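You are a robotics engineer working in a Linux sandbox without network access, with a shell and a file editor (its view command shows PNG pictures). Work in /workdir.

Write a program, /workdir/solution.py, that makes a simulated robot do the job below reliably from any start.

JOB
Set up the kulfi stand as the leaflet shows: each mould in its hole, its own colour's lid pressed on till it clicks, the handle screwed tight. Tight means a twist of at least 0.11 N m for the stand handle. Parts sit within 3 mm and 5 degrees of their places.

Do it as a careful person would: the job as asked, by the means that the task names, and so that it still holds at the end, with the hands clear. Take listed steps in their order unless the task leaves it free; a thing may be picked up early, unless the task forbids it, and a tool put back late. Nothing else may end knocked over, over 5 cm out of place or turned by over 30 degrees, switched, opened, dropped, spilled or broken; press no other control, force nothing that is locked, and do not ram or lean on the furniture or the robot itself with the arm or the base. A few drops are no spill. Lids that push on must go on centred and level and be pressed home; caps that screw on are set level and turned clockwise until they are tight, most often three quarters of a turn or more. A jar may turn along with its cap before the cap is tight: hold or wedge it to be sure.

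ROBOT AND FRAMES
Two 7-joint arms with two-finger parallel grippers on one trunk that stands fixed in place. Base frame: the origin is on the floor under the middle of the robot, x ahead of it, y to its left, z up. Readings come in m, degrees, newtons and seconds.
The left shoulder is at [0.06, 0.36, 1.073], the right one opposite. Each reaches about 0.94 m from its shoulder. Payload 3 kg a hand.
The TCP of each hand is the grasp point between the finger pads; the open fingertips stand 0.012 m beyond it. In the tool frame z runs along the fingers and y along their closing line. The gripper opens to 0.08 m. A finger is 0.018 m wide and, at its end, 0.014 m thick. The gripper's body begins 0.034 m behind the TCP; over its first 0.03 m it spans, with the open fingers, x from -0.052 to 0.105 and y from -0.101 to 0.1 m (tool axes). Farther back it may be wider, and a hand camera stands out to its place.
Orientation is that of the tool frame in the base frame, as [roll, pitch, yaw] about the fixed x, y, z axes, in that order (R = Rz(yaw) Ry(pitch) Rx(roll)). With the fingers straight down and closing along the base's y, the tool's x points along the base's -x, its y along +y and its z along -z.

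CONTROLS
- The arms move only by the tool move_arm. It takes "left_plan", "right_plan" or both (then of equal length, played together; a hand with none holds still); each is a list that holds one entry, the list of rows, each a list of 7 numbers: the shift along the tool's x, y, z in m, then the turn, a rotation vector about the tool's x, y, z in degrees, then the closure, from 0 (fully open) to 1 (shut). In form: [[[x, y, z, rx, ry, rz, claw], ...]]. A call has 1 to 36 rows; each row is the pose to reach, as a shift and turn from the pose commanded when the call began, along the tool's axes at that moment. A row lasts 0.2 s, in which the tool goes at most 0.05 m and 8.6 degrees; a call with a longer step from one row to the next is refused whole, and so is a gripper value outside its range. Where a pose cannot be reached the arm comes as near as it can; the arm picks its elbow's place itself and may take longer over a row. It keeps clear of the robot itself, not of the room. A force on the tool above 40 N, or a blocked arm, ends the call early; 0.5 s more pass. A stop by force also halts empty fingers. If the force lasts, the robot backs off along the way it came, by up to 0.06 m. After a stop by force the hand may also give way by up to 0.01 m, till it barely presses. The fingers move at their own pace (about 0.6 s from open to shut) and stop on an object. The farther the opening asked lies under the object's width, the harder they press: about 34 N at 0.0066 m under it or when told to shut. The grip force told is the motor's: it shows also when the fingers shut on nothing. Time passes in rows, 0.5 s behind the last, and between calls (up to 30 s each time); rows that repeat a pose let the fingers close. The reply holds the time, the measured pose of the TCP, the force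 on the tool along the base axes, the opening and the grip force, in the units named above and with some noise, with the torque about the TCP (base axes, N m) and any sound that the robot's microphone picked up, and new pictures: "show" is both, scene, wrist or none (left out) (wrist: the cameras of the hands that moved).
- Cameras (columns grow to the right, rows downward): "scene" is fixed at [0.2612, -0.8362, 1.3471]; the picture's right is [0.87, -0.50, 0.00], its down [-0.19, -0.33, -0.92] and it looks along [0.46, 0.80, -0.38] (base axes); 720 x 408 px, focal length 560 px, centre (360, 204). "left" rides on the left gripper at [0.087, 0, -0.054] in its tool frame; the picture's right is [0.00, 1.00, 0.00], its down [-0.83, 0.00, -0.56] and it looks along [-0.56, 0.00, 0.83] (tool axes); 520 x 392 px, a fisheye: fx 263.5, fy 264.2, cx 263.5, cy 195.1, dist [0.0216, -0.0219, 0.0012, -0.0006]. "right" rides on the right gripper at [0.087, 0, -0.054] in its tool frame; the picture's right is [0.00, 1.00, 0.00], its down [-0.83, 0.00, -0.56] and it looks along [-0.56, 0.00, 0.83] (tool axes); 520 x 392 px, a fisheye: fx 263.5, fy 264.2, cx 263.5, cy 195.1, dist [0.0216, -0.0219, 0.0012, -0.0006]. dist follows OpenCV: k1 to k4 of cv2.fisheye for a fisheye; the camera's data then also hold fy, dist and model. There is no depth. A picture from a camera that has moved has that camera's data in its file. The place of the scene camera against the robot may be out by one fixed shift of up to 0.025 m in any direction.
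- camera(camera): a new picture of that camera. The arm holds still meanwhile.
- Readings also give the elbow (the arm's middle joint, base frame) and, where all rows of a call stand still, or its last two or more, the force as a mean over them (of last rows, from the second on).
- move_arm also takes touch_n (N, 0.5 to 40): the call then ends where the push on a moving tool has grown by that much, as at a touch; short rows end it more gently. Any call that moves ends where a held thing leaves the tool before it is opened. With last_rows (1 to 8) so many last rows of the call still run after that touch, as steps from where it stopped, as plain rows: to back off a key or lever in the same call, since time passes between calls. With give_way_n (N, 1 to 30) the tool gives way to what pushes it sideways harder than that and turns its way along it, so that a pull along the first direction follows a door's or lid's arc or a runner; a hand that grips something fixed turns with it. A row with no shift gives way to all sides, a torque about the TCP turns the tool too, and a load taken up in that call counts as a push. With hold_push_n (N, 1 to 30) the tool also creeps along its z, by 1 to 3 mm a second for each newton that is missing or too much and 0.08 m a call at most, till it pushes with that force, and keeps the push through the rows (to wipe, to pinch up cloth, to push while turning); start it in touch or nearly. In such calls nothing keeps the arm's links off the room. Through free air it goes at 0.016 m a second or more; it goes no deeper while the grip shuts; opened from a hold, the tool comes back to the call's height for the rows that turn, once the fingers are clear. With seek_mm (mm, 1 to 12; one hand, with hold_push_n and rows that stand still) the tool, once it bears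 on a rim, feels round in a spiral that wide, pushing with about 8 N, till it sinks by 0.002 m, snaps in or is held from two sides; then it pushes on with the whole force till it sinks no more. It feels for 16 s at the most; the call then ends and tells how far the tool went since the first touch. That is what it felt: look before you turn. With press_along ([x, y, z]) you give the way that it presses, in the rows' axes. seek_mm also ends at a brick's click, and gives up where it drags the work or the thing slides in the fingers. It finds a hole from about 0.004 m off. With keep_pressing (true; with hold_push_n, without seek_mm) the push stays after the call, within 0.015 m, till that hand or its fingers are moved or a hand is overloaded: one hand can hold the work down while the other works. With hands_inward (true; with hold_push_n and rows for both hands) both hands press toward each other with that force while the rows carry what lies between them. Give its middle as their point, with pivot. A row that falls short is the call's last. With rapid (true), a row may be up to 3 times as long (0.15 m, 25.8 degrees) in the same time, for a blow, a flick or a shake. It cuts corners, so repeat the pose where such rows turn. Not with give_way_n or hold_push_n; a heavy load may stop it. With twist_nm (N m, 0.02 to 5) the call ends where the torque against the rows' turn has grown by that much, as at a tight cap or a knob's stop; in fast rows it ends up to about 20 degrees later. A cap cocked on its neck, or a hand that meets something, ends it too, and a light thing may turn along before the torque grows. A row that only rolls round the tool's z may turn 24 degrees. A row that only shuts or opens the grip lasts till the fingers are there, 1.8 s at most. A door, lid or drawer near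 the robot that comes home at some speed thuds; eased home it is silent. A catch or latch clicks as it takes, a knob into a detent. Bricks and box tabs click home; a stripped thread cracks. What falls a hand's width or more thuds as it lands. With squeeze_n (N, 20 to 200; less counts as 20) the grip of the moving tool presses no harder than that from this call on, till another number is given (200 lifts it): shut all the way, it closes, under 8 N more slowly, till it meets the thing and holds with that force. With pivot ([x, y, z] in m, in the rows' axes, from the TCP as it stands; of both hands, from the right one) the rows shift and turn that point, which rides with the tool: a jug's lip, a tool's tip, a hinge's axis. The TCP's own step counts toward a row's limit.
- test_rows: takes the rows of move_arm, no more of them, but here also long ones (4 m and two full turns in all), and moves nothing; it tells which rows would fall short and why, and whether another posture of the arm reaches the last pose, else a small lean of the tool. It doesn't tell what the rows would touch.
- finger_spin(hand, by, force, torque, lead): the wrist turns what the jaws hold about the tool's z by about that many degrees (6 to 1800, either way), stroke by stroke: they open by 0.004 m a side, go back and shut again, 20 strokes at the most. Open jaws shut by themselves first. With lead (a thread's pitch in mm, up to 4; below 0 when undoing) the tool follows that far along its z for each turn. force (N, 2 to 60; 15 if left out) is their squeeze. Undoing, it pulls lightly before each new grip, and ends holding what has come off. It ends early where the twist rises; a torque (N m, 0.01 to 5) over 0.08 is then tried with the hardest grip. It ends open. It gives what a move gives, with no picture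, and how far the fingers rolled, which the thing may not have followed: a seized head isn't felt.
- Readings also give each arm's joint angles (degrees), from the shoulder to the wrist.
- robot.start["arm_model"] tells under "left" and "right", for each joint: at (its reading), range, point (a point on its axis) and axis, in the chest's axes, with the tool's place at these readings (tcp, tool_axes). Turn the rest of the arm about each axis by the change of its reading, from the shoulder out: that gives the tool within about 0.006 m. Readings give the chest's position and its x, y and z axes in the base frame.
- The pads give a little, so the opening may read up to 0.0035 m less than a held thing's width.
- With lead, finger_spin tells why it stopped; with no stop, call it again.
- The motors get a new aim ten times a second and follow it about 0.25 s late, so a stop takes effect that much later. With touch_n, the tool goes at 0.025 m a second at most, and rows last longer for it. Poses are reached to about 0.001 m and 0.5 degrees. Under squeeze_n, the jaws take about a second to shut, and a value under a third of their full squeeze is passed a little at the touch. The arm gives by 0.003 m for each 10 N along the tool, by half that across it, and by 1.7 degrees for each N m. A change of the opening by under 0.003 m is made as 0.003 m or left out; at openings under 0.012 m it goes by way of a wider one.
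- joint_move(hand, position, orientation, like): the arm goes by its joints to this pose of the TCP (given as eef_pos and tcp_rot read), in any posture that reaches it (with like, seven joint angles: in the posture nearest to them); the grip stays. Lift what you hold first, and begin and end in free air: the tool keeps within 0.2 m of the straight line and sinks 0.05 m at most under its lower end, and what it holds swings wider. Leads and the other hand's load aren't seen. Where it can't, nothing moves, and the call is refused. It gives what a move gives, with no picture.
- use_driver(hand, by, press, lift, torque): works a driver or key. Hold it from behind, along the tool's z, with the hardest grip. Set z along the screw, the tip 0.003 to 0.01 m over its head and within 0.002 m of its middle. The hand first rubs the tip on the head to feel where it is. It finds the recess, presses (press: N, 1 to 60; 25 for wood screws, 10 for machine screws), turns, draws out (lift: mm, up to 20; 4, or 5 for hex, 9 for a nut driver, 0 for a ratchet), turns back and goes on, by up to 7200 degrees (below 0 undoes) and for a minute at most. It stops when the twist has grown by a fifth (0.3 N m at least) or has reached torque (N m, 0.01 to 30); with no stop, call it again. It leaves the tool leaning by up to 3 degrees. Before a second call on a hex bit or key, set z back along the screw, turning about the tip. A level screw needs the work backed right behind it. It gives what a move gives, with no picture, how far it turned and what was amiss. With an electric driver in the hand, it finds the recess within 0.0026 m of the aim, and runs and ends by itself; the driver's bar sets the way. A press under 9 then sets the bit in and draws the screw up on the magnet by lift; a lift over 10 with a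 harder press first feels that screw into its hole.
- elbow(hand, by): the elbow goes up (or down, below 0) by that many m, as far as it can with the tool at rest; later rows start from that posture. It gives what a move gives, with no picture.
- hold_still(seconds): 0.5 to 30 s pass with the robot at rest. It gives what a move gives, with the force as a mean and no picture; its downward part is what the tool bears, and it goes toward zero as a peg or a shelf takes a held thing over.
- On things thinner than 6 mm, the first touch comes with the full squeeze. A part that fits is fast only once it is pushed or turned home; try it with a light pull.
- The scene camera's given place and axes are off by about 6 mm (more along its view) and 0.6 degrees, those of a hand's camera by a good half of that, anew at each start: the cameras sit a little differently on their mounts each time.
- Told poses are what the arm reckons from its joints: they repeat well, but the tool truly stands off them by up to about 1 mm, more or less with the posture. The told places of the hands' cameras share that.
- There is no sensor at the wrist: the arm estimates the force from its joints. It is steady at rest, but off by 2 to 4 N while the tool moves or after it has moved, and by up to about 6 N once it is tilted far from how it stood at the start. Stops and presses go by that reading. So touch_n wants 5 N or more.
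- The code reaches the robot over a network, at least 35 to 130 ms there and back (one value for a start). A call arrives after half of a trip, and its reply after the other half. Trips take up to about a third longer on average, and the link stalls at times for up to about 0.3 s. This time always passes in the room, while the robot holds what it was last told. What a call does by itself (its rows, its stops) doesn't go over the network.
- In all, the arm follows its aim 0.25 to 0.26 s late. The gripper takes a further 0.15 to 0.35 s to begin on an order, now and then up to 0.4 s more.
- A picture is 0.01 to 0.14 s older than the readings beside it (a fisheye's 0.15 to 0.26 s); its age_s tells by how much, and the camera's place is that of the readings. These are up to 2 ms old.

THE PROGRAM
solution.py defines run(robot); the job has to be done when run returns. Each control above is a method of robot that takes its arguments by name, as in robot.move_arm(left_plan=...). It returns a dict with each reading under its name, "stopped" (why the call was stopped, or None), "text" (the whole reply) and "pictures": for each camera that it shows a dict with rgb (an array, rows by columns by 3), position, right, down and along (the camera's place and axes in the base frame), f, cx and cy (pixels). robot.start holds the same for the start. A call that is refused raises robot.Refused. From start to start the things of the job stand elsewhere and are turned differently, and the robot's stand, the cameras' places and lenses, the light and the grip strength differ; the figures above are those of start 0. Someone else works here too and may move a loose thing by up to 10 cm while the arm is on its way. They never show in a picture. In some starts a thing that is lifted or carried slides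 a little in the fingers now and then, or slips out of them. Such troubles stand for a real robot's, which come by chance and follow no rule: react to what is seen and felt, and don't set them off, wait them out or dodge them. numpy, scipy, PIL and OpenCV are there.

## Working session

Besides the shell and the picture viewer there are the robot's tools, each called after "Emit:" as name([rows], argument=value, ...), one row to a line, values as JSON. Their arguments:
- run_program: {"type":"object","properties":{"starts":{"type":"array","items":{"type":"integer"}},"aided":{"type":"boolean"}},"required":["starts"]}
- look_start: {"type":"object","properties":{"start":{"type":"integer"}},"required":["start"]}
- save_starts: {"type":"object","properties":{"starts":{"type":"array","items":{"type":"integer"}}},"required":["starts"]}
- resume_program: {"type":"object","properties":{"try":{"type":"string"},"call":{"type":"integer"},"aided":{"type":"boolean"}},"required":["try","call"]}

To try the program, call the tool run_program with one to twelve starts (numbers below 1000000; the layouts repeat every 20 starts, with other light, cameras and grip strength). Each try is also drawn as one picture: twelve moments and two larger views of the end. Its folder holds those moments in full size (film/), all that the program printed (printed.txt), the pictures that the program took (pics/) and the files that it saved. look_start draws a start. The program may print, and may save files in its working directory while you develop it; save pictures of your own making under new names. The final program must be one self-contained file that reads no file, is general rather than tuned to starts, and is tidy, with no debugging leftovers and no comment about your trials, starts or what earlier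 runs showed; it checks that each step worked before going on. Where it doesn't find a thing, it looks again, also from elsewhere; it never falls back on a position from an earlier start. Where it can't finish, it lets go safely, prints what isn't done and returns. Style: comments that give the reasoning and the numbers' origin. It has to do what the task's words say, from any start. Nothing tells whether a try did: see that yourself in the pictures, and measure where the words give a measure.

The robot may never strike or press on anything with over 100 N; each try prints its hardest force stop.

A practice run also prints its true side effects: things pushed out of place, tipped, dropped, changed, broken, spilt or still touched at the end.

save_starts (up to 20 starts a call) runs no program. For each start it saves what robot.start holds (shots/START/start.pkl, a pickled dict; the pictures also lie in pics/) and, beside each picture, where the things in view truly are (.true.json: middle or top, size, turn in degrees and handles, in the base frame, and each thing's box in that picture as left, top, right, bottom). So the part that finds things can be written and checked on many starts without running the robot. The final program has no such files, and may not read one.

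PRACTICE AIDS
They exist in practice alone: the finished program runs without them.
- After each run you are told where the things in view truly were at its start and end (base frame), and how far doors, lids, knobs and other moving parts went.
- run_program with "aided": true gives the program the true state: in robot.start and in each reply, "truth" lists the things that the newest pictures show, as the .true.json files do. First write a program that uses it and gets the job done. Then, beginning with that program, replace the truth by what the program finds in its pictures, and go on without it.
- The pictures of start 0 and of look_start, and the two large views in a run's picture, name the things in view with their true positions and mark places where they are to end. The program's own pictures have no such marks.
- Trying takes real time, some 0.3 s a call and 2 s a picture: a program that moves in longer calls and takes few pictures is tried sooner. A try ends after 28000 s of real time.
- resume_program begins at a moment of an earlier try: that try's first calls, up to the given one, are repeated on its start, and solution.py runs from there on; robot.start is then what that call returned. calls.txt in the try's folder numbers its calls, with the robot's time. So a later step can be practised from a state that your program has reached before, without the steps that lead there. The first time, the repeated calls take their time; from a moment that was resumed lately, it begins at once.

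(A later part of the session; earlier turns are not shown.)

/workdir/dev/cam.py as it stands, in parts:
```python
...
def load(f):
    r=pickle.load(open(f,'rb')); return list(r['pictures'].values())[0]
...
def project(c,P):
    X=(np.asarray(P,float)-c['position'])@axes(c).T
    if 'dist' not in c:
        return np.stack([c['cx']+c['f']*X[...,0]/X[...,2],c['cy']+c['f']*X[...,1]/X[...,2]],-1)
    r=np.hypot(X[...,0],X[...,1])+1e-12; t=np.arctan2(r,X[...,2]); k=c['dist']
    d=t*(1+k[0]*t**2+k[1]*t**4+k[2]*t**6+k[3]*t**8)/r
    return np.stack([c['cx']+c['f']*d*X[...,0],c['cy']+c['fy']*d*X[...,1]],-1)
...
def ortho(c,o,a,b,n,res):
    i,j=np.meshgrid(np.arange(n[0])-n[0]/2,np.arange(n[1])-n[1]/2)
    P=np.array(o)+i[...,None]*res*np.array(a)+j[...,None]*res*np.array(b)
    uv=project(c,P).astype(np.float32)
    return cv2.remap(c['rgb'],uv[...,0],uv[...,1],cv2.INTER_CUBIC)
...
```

```bash
cd /workdir; ls; ls dev runs; cat dev/base.py; cat dev/cam.py; cat dev/mont.py
```

```text
dev
pics
runs
shots
solution.py
start0
v
dev:
base.py
cam.py
e1.py
e2.py
e3.py
e4.py
e5.py
mont.py

runs:
002_start13
003_start13
004_start0
005_start13
006_start13
007_start13
008_start1
008_start12
008_start16
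008_start2
import numpy as np, cv2, pickle, time
from scipy.spatial.transform import Rotation as Rot
def rpy(r): return Rot.from_euler('xyz', r, degrees=True).as_matrix()
def rv(a, deg): 
    a=np.array(a,float); return Rot.from_rotvec(a/np.linalg.norm(a)*np.radians(deg)).as_matrix()
DOWN=np.array([[-1,0,0],[0,1,0],[0,0,-1.]])
def ori(yaw=0,lean=0,spin=0):
    return rv([0,0,1],yaw)@rv([0,1,0],-lean)@DOWN@rv([0,0,1],spin)
class B:
    def __init__(s,robot):
        s.r=robot; s.last=dict(robot.start); s.claw={'left':0,'right':0}; s.n=0
        for h in s.claw: s.claw[h]=0 if s.last[h+'_grip_width']>0.078 else 1
    def upd(s,rep):
        s.last.update(rep); return rep
    def pose(s,h): return np.array(s.last[h+'_eef_pos']), rpy(s.last[h+'_tcp_rot'])
    def go(s,h,p,R=None,claw=None,step=0.04,ang=8,**kw):
        p0,R0=s.pose(h); p=np.array(p,float)
        if R is None: R=R0
        if claw is not None: s.claw[h]=claw
        d=R0.T@(p-p0); w=Rot.from_matrix(R0.T@R).as_rotvec(degrees=True)
        n=int(max(1,np.ceil(np.linalg.norm(d)/step),np.ceil(np.linalg.norm(w)/ang)))
        rows=[[*map(float,d*k/n),*map(float,w*k/n),s.claw[h]] for k in range(1,n+1)]
        if n>36:
            s.upd(s.r.move_arm(**{h+'_plan':[rows[:36]]},**kw)); return s.go(h,p,R,claw,step,ang,**kw)
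        rep=s.upd(s.r.move_arm(**{h+'_plan':[rows]},**kw))
        p1,R1=s.pose(h)
        print('go',h,np.round(p,4),'err',np.round((p1-p)*1000,1),round(np.degrees(Rot.from_matrix(R1.T@R).magnitude()),2),'stop',rep['stopped'],'q',s.last[h+'_joint angles'],'F',s.last[h+'_ft_force'],'w',s.last[h+'_grip_width'])
        return rep
    def grip(s,h,claw,**kw):
        s.claw[h]=claw
        rep=s.upd(s.r.move_arm(**{h+'_plan':[[[0,0,0,0,0,0,claw]]*2]},**kw))
        print('grip',h,claw,s.last[h+'_grip_width'],s.last[h+'_grip_force'],s.last[h+'_ft_force'],rep['stopped'])
        return rep
    def snap(s,c,name=None):
        rep=s.upd(s.r.camera(camera=c))
        s.n+=1
        pickle.dump(rep,open(f'{name or s.n}_{c}.pkl','wb'))
        return rep
import numpy as np, cv2, pickle
def load(f):
    r=pickle.load(open(f,'rb')); return list(r['pictures'].values())[0]
def axes(c): return np.array([c['right'],c['down'],c['along']],float)
def project(c,P):
    X=(np.asarray(P,float)-c['position'])@axes(c).T
    if 'dist' not in c:
        return np.stack([c['cx']+c['f']*X[...,0]/X[...,2],c['cy']+c['f']*X[...,1]/X[...,2]],-1)
    r=np.hypot(X[...,0],X[...,1])+1e-12; t=np.arctan2(r,X[...,2]); k=c['dist']
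    d=t*(1+k[0]*t**2+k[1]*t**4+k[2]*t**6+k[3]*t**8)/r
    return np.stack([c['cx']+c['f']*d*X[...,0],c['cy']+c['fy']*d*X[...,1]],-1)
def rays(c,uv):
    uv=np.asarray(uv,float)
    x=(uv[...,0]-c['cx'])/c['f']; y=(uv[...,1]-c['cy'])/c.get('fy',c['f'])
    if 'dist' in c:
        d=np.hypot(x,y)+1e-12; t=d.copy(); k=c['dist']
        for _ in range(8): t=d/(1+k[0]*t**2+k[1]*t**4+k[2]*t**6+k[3]*t**8)
        v=np.stack([np.sin(t)*x/d,np.sin(t)*y/d,np.cos(t)],-1)
    else:
        v=np.stack([x,y,np.ones_like(x)],-1); v/=np.linalg.norm(v,axis=-1,keepdims=True)
    return v@axes(c)
def onz(c,uv,z):
    v=rays(c,uv); return c['position']+v*((z-c['position'][2])/v[...,2:3])
def ortho(c,o,a,b,n,res):
    i,j=np.meshgrid(np.arange(n[0])-n[0]/2,np.arange(n[1])-n[1]/2)
    P=np.array(o)+i[...,None]*res*np.array(a)+j[...,None]*res*np.array(b)
    uv=project(c,P).astype(np.float32)
    return cv2.remap(c['rgb'],uv[...,0],uv[...,1],cv2.INTER_CUBIC)
def grid(im,res,step=0.01):
    im=im[:,:,::-1].copy(); H,W=im.shape[:2]; s=step/res
    for k in range(-30,31):
        x=int(round(W/2+k*s)); y=int(round(H/2+k*s))
        col=(0,0,255) if k==0 else (255,255,0)
        if 0<=x<W: im[::4,x]=col
        if 0<=y<H: im[y,::4]=col
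    return im
import sys,cv2,pickle,numpy as np
# usage: mont.py out scale cols files...
out,sc,cols=sys.argv[1],float(sys.argv[2]),int(sys.argv[3])
ims=[]
for f in sys.argv[4:]:
    if f.endswith('.pkl'):
        r=pickle.load(open(f,'rb')); p=list(r['pictures'].values())[0] if 'pictures' in r else r
        im=p['rgb'][:,:,::-1]
    else: im=cv2.imread(f)
    if im.shape[1]==520: im=im[::-1,::-1]
    im=cv2.resize(im,None,fx=sc*520/im.shape[1],fy=sc*520/im.shape[1],interpolation=cv2.INTER_CUBIC)
    H=int(392*sc+1);W=int(520*sc+1); c=np.zeros((H,W,3),np.uint8); c[:im.shape[0],:im.shape[1]]=im[:H,:W]
    cv2.putText(c,f.split('/')[-1][:-4],(5,H-8),0,0.5,(0,255,255),1)
    ims.append(c)
while len(ims)%cols: ims.append(np.zeros_like(ims[0]))
cv2.imwrite(out,np.vstack([np.hstack(ims[k:k+cols]) for k in range(0,len(ims),cols)]))
```

```bash
cd /workdir; cat dev/e5.py; cat dev/e2.py | head -150; ls runs/008_start1
```

```text
def run(robot):
    b=B(robot)
    st=[t for t in robot.start['truth'] if t['name']=='kulfi stand'][0]; S=np.array(st['centre']); S[2]=0.942
    def reach(h,p,R):
        sh=np.array([0.06,0.36 if h=='left' else -0.36,1.073]); v=p-0.207*R[:,2]-sh; a=v@R[:,2]
        return np.hypot(np.linalg.norm(v-a*R[:,2])-0.088,a),sh
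    def look(h,p,yaw,lean):
        R=ori(yaw,lean); p=np.array(p)
        while reach(h,p,R)[0]>0.70:
            d=(reach(h,p,R)[1]-p)*[1,1,0]; p=p+0.005*d/np.linalg.norm(d)
        b.go(h,p,R); time.sleep(0.2); r=b.snap(h)
        pickle.dump(dict(b.last,hand=h,**r),open(f'{b.n}_{h}.pkl','wb'))
    t0=time.time()
    for h,s in (('left',1),('right',-1)): look(h,S+[-0.06,s*0.3,0.17],0,5)
    for h,s in (('left',1),('right',-1)):
        for yaw,lean,back,up in ((-s*75,12,0.02,0.11),(0,35,0.07,0.15),(0,5,0.0,0.11),(s*60,5,0.0,0.12)):
            look(h,S+rv([0,0,1],yaw)@[-back,0,up],yaw,lean)
        b.go(h,S+[-0.1,s*0.33,0.17],ori(0,5))
    print(time.time()-t0)
def thing(b,name,near):
    L=[t for t in b.last['truth'] if t['name']==name]
    return min(L,key=lambda t:np.linalg.norm(np.array(t['centre'][:2])-near[:2]))
def tr(b,name,near):
    try: print('TRUE',thing(b,name,np.array(near)))
    except Exception as e: print('no truth',name)
def run(robot):
    b=B(robot)
    st=thing(b,'kulfi stand',np.array([0.7,0,0])); S=np.array(st['centre']); S[2]=0.942
    m=thing(b,'pink kulfi mould',np.array([0.7,-0.3,0])); M=np.array(m['centre'])
    up=np.array([np.cos(np.radians(9)),0,np.sin(np.radians(9))])
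    G=M+up*0.010+[0,0,0.003]
    Rg=ori(0,10)
    b.go('left',[0.55,0.25,1.15],ori())
    b.go('right',G-Rg[:,2]*0.08,Rg,claw=0.3); b.snap('right')
    b.go('right',G,Rg,step=0.02); 
    b.grip('right',1); b.snap('right')
    p,R=b.pose('right')
    mouth_g=R.T@(M+up*0.044-p); ax_g=R.T@(-up)
    b.go('right',G+[-0.02,0,0.1],Rg); b.snap('right'); tr(b,'pink kulfi mould',G)
    H=np.array([S[0]-0.04,S[1]-0.0,1.06])
    Rh=ori(90,55)
    b.go('right',[H[0]-0.05,H[1]-0.12,1.07],ori(45,25))
    r=b.go('right',H,Rh); print(r['text']); b.snap('right'); tr(b,'pink kulfi mould',H)
    p,R=b.pose('right')
    mouth=p+R@mouth_g; ax=R@ax_g
    print('mouth',mouth,'ax',ax)
    lean=np.degrees(np.arctan2(-ax[1],-ax[2]))+15
    Rt=ori(-90,lean); print('lean',lean)
    T=mouth-ax*0.001
    b.go('left',T-ax*0.1,Rt,claw=0.2)
    b.go('left',T-ax*0.04,Rt); b.snap('left'); b.snap('scene')
    r=b.go('left',T,Rt,step=0.015); print(r['text']); b.snap('left'); b.snap('right'); b.snap('scene')
    b.grip('left',1); print(b.last['text'])
    b.grip('right',0.2); print(b.last['text'])
    p,R=b.pose('right')
    b.go('right',p-R[:,2]*0.08); b.snap('left'); tr(b,'pink kulfi mould',H)
    b.go('right',[0.55,-0.3,1.1],ori())
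    a=np.radians(st['yaw']+90+30); hole=S+0.06*np.array([np.cos(a),np.sin(a),0])
    Rp=ori(-20,15)
    b.go('left',hole+[-0.03,0,0.105],Rp)
    b.go('left',hole+[0,0,0.105],Rp); b.snap('left'); b.snap('scene'); tr(b,'pink kulfi mould',hole)
    b.go('left',hole+[0,0,0.04],Rp,step=0.02); b.snap('left'); tr(b,'pink kulfi mould',hole)
    r=b.go('left',hole+[0,0,0.012],Rp,step=0.004,touch_n=6); print(r['text']); b.snap('left'); tr(b,'pink kulfi mould',hole); tr(b,'kulfi stand',hole)
    b.grip('left',0.4); print(b.last['text'])
    b.go('left',hole+[0,0,0.07],Rp); b.snap('left'); b.snap('scene'); tr(b,'pink kulfi mould',hole); tr(b,'kulfi stand',hole)
    # lid
    l=thing(b,'pink mould lid',np.array([0.7,0.3,0])) if any(t['name']=='pink mould lid' and t['centre'][1]>0 for t in b.last['truth']) else None
    l=[t for t in robot.start['truth'] if t['name']=='pink mould lid' and t['centre'][1]>0][0]
    L=np.array(l['centre']); L[2]=0.882
    Rl=ori(0,15)
    b.go('left',L+[0,0,0.13],Rl,claw=0.2)
    b.go('left',L+[0,0,0.06],Rl); b.snap('left')
    b.go('left',L+[0,0,0.0],Rl,step=0.02); b.grip('left',1); b.snap('left')
    b.go('left',L+[0,0,0.125],Rl); b.snap('left'); tr(b,'pink mould lid',L)
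    b.go('left',hole+[0,0,0.06],Rp); b.snap('left'); tr(b,'pink mould lid',hole)
    b.go('left',hole+[0,0,0.045],Rp); b.snap('left'); tr(b,'pink mould lid',hole)
    for z in np.arange(0.042,0.010,-0.002):
        r=b.go('left',hole+[0,0,z],Rp); 
        print([l for l in r['text'].split('\n') if not l.startswith(('left_','right_','chest','time','left j'))])
        if abs(b.last['left_ft_force'][2])>28: break
    b.snap('left'); tr(b,'pink mould lid',hole); tr(b,'kulfi stand',hole)
    b.grip('left',0.3)
    b.go('left',hole+[0,0,0.07],Rp); b.snap('left'); b.snap('scene'); tr(b,'pink mould lid',hole); tr(b,'kulfi stand',hole)
10_right.pkl
1_left.pkl
2_right.pkl
3_left.pkl
4_left.pkl
5_left.pkl
6_left.pkl
7_right.pkl
8_right.pkl
9_right.pkl
calls.txt
film
film.png
pics
printed.txt
solution.py
```

```bash
cd /workdir; python3 dev/mont.py v/a.png 0.75 4 runs/008_start1/{1_left,2_right,3_left,4_left,5_left,6_left,7_right,8_right,9_right,10_right}.pkl shots/1/pics/000_left.png shots/1/pics/000_right.png; python3 dev/mont.py v/b.png 0.75 4 runs/008_start12/{1_left,2_right,3_left,4_left,5_left,6_left,7_right,8_right,9_right,10_right}.pkl shots/12/pics/000_left.png shots/12/pics/000_right.png
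```

```text
(no output)
```

View /workdir/v/a.png

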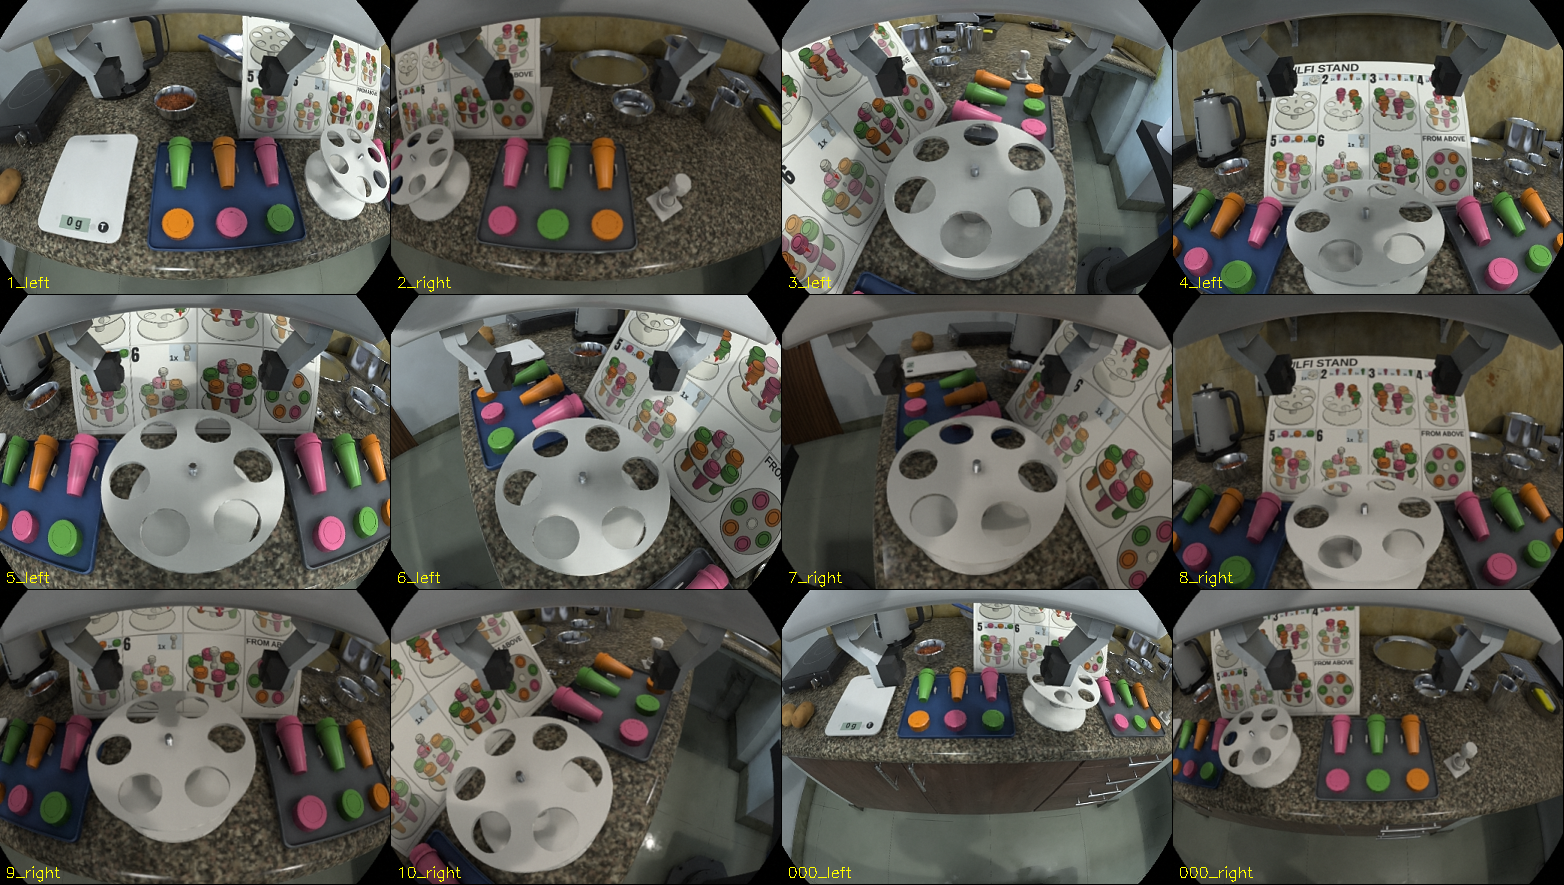

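View /workdir/v/b.png

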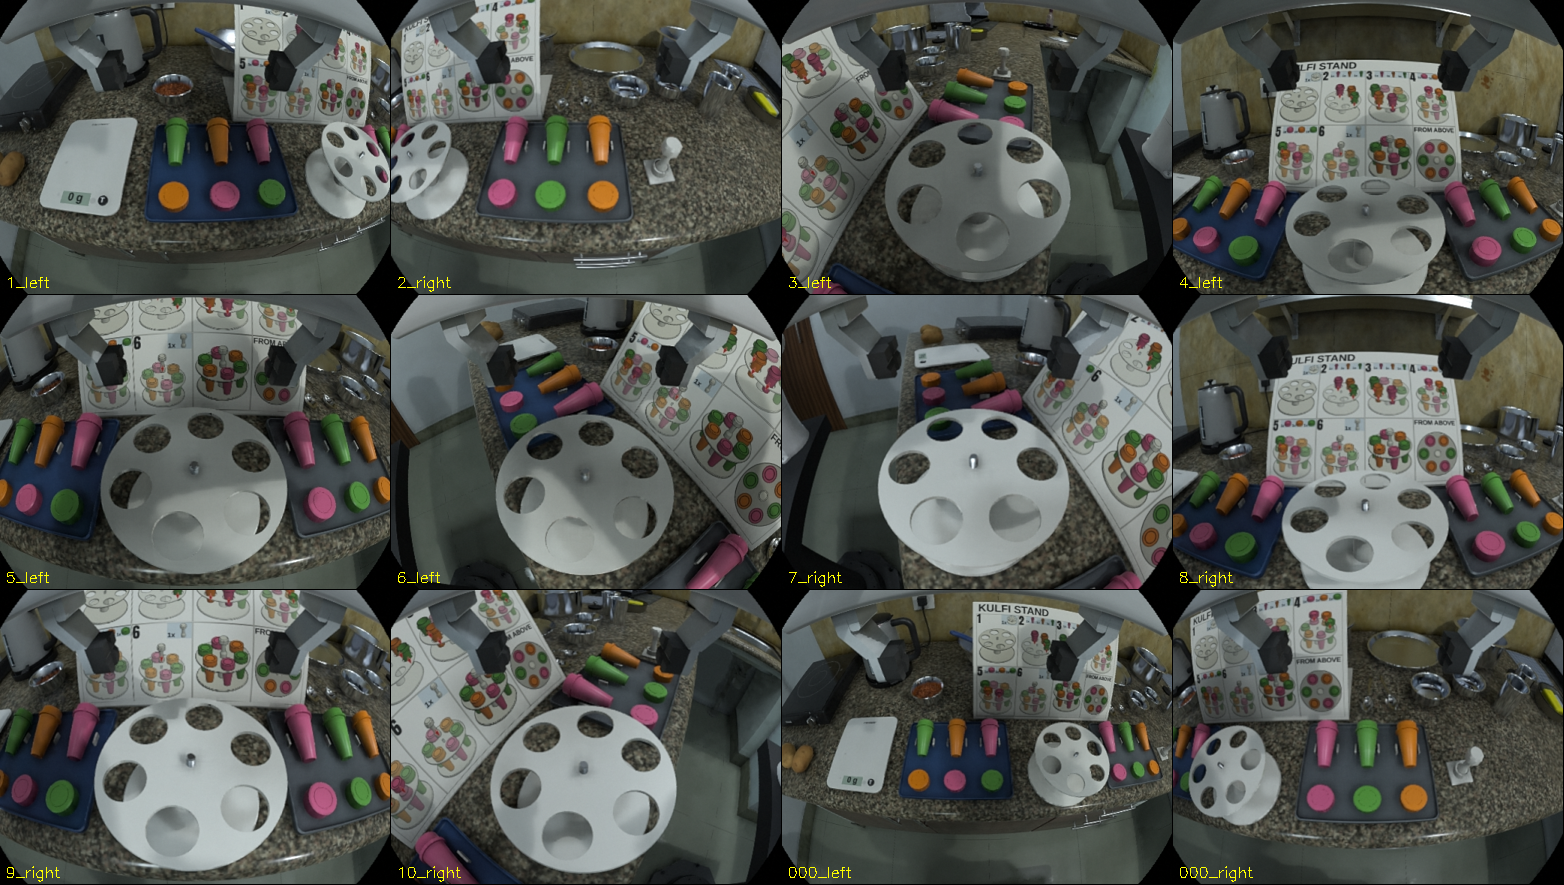

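Emit:
look_start(start=12)

```text
time: 0.0
left_eef_pos: [0.506, 0.1869, 1.2181]
left_tcp_rot: [180.0, -0.1, -179.9]
left_ft_force: [0.0, 0.0, 0.0]
left_ft_torque: [0.0, 0.0, 0.0]
left_grip_width: 0.08
left_grip_force: 0.1
left_joint angles: [10.4, -15.1, 9.4, 113.2, 2.5, 81.7, 19.2]
left_elbow: [0.054, 0.347, 1.3988]
right_eef_pos: [0.5675, -0.2659, 1.1564]
right_tcp_rot: [180.0, 0.1, 180.0]
right_ft_force: [0.0, 0.0, 0.0]
right_ft_torque: [0.0, 0.0, 0.0]
right_grip_width: 0.08
right_grip_force: 0.0
right_joint angles: [5.6, -8.2, 4.6, 115.3, 0.7, 72.8, 9.9]
right_elbow: [0.095, -0.3499, 1.3981]
chest position: [-0.0002, -0.0001, 1.0731]
chest axes: [[1.0, 0.0, 0.0], [0.0, 1.0, 0.0], [0.0, 0.0, 1.0]]
pictures: runs/009_start12/pics/000_scene.png, runs/009_start12/pics/000_right.png, runs/009_start12/pics/000_left.png
```

```bash
cd /workdir; python3 -c "
import json
for k in range(20):
    seen={}
    for c in ('scene','left','right'):
        d=json.load(open(f'shots/{k}/pics/000_{c}.true.json'))
        L=d if isinstance(d,list) else d.get('things',d)
        for t in L:
            if t['name'] in('kulfi stand','stand handle') or 'leaflet' in t['name']: seen[t['name']]=t
    print(k,[(n[:8],t.get('centre'),t.get('yaw')) for n,t in seen.items()])
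"; cat shots/12/pics/000_right.true.json | head -c 1500
```

```text
0 [('kulfi st', [0.744, -0.002, 0.907], -90.0), ('stand ha', [0.764, -0.475, 0.902], -178.0)]
1 [('kulfi st', [0.741, 0.087, 0.907], -82.0), ('stand ha', [0.714, -0.354, 0.902], -153.0)]
2 [('kulfi st', [0.62, -0.008, 0.907], -86.0), ('stand ha', [0.65, -0.441, 0.902], -179.0)]
3 [('kulfi st', [0.682, -0.05, 0.907], -90.0), ('stand ha', [0.685, -0.527, 0.902], 164.0)]
4 [('kulfi st', [0.69, 0.033, 0.907], -96.0), ('stand ha', [0.688, -0.403, 0.902], 162.0)]
5 [('kulfi st', [0.624, 0.044, 0.907], -90.0), ('stand ha', [0.64, -0.432, 0.902], -145.0)]
6 [('kulfi st', [0.681, -0.074, 0.907], -86.0), ('stand ha', [0.696, -0.498, 0.902], 170.0)]
7 [('kulfi st', [0.745, 0.03, 0.907], -90.0), ('stand ha', [0.719, -0.377, 0.902], 179.0)]
8 [('kulfi st', [0.695, 0.03, 0.907], -90.0), ('stand ha', [0.717, -0.414, 0.902], -149.0)]
9 [('kulfi st', [0.627, -0.005, 0.907], -88.0), ('stand ha', [0.667, -0.472, 0.902], -164.0)]
10 [('kulfi st', [0.682, -0.085, 0.907], -96.0), ('stand ha', [0.718, -0.513, 0.902], 169.0)]
11 [('kulfi st', [0.679, -0.062, 0.907], -83.0), ('stand ha', [0.666, -0.522, 0.902], -148.0)]
12 [('kulfi st', [0.597, -0.02, 0.907], -13.0), ('stand ha', [0.629, -0.455, 0.902], -176.0)]
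13 [('kulfi st', [0.636, -0.032, 0.907], -89.0), ('stand ha', [0.628, -0.478, 0.902], -177.0)]
14 [('kulfi st', [0.645, 0.08, 0.907], -90.0), ('stand ha', [0.665, -0.344, 0.902], 173.0)]
15 [('kulfi st', [0.63, -0.021, 0.907], -88.0), ('stand ha', [0.673, -0.481, 0.902], -173.0)]
16 [('kulfi st', [0.699, -0.136, 0.907], -93.0), ('stand ha', [0.694, -0.565, 0.902], -167.0)]
17 [('kulfi st', [0.633, 0.074, 0.907], -81.0), ('stand ha', [0.605, -0.361, 0.902], 180.0)]
18 [('kulfi st', [0.623, -0.121, 0.907], -88.0), ('stand ha', [0.627, -0.572, 0.902], -153.0)]
19 [('kulfi st', [0.633, 0.081, 0.907], -85.0), ('stand ha', [0.637, -0.372, 0.902], 171.0)]
{"time_s": 0.0, "things": [{"name": "kulfi stand", "centre": [0.597, -0.02, 0.907], "size": [0.178, 0.178, 0.094], "yaw": -13.0, "tilt": 0, "foot_top_z": [0.86, 0.954], "box": [369, 67, 502, 212]}, {"name": "green kulfi mould", "centre": [0.682, 0.31, 0.882], "size": [0.046, 0.046, 0.088], "yaw": -88.0, "tilt": 81, "foot_top_z": [0.847, 0.916], "box": [512, 168, 534, 212]}, {"name": "orange kulfi mould", "centre": [0.682, 0.23, 0.882], "size": [0.046, 0.046, 0.088], "yaw": -88.0, "tilt": 81, "foot_top_z": [0.847, 0.916], "box": [493, 166, 517, 213]}, {"name": "pink kulfi mould", "centre": [0.682, 0.15, 0.882], "size": [0.046, 0.046, 0.088], "yaw": -88.0, "tilt": 81, "foot_top_z": [0.847, 0.916], "box": [469, 164, 495, 215]}, {"name": "green kulfi mould", "centre": [0.682, -0.27, 0.882], "size": [0.046, 0.046, 0.088], "yaw": -88.0, "tilt": 81, "foot_top_z": [0.847, 0.916], "box": [245, 154, 276, 218]}, {"name": "orange kulfi mould", "centre": [0.682, -0.35, 0.882], "size": [0.046, 0.046, 0.088], "yaw": -88.0, "tilt": 81, "foot_top_z": [0.847, 0.916], "box": [193, 154, 224, 218]}, {"name": "pink kulfi mould", "centre": [0.682, -0.19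, 0.882], "size": [0.046, 0.046, 0.088], "yaw": -88.0, "tilt": 81, "foot_top_z": [0.847, 0.916], "box": [299, 154, 329, 218]}, {"name": "green mould lid", "centre": [0.578, 0.15, 0.873], "size": [0.046, 0.046, 0.018], "yaw": 180.0, "tilt": 0, "foot_top_z": [0.864, 0.881], "box": [486, 118, 512, 152]}, {"name": "orange mould lid", "centre": [0.578, 0.
```

View /workdir/runs/009_start12/pics/000_scene.png

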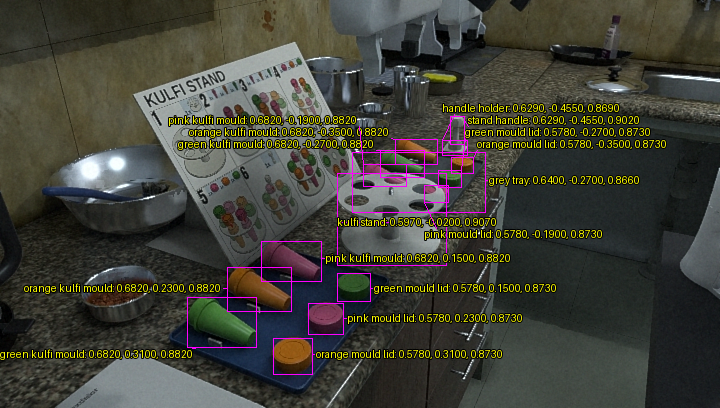

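View /workdir/runs/009_start12/pics/000_right.png

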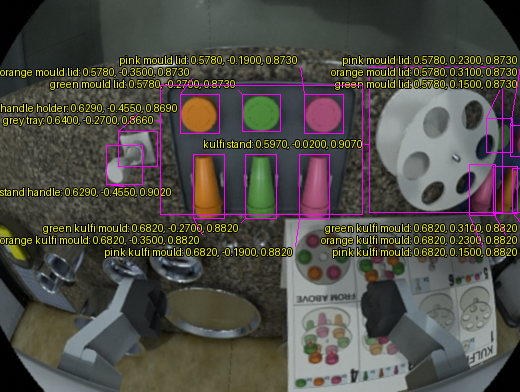

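```bash
cd /workdir; cat > /tmp/t.py <<'E'
import sys; sys.path.insert(0,'dev')
from cam import *; import json
ims=[]; st={}
for k in range(20):
    s=pickle.load(open(f'shots/{k}/start.pkl','rb'))
    T={}
    for c in ('scene','left','right'):
        for t in json.load(open(f'shots/{k}/pics/000_{c}.true.json'))['things']: T[(t['name'],tuple(t.get('centre',[0])))]=t
    tr=[t for t in T.values() if 'tray' in t['name'] and t['name'].split()[0] in('grey','blue')]
    S=[t for t in T.values() if t['name']=='kulfi stand'][0]['centre']
    x=np.mean([t['centre'][0] for t in tr]); y=np.mean([t['centre'][1] for t in tr])
    up=np.array([np.sin(np.radians(25)),0,np.cos(np.radians(25))])
    o=np.array([x+0.115,y-0.11,0.86])+up*0.08
    ims.append(np.hstack([ortho(s['pictures'][c],o,[0,-1,0],-up,(150,150),0.0014) for c in('right','scene')])[:,:,::-1])
    for c in('left','right'):
        p=s['pictures'][c]; hsv=cv2.cvtColor(cv2.blur(p['rgb'],(3,3)),cv2.COLOR_RGB2HSV_FULL)
        for t in T.values():
            if ('lid' in t['name'] and 'mould' in t['name'] or 'kulfi mould' in t['name']) and (t['centre'][1]>S[1])==(c=='left'):
                u,v=project(p,np.array(t['centre'])+[0,0,0.004]).round().astype(int); st.setdefault(t['name'].split()[0],[]).append(hsv[v,u])
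            if t['name']=='kulfi stand':
                u,v=project(p,np.array([S[0]-0.025,S[1],0.942])).round().astype(int); st.setdefault('white',[]).append(hsv[v,u])
            if t['name'] in('grey tray','blue tray') and (t['centre'][1]>S[1])==(c=='left'):
                u,v=project(p,np.array(t['centre'])+[-0.02,0.04,0]).round().astype(int); st.setdefault(t['name'],[]).append(hsv[v,u])
    print(k,np.round([S[0]-x,S[1]-y],3),end='; ')
print()
for n,v in st.items():
    v=np.array(v,float); v[:,0]*=360/256
    print(n,len(v),[np.percentile(v[:,i],[0,3,50,97,100]).round().tolist() for i in range(3)])
cv2.imwrite('v/a.png',np.vstack([np.hstack(ims[k:k+5]) for k in range(0,20,5)]))
E
python3 /tmp/t.py
```

```text
0 [0.009 0.02 ]; 1 [0.001 0.007]; 2 [-0.017  0.008]; 3 [-0.008  0.02 ]; 4 [ 0.008 -0.004]; 5 [-0.016  0.014]; 6 [-0.006 -0.242]; 7 [ 0.015 -0.241]; 8 [ 0.019 -0.243]; 9 [-0.006  0.005]; 10 [-0.003 -0.01 ]; 11 [-0.003  0.005]; 12 [-0.043  0.25 ]; 13 [-0.004 -0.012]; 14 [0.008 0.239]; 15 [-0.002  0.012]; 16 [0.026 0.239]; 17 [-0.002 -0.002]; 18 [-0.014 -0.005]; 19 [0.006 0.002]; 
white 40 [[0.0, 24.0, 60.0, 195.0, 240.0], [2.0, 3.0, 16.0, 31.0, 41.0], [97.0, 110.0, 143.0, 198.0, 206.0]]
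green 80 [[93.0, 94.0, 101.0, 109.0, 111.0], [101.0, 103.0, 138.0, 155.0, 159.0], [73.0, 80.0, 130.0, 152.0, 176.0]]
orange 80 [[25.0, 25.0, 30.0, 32.0, 32.0], [161.0, 166.0, 204.0, 236.0, 240.0], [88.0, 103.0, 172.0, 206.0, 227.0]]
pink 80 [[330.0, 332.0, 340.0, 346.0, 349.0], [105.0, 113.0, 132.0, 146.0, 150.0], [75.0, 88.0, 160.0, 197.0, 206.0]]
blue tray 17 [[215.0, 216.0, 217.0, 218.0, 218.0], [113.0, 118.0, 140.0, 165.0, 168.0], [50.0, 53.0, 68.0, 95.0, 105.0]]
grey tray 17 [[0.0, 0.0, 205.0, 230.0, 240.0], [0.0, 2.0, 22.0, 50.0, 53.0], [63.0, 65.0, 76.0, 87.0, 87.0]]
```

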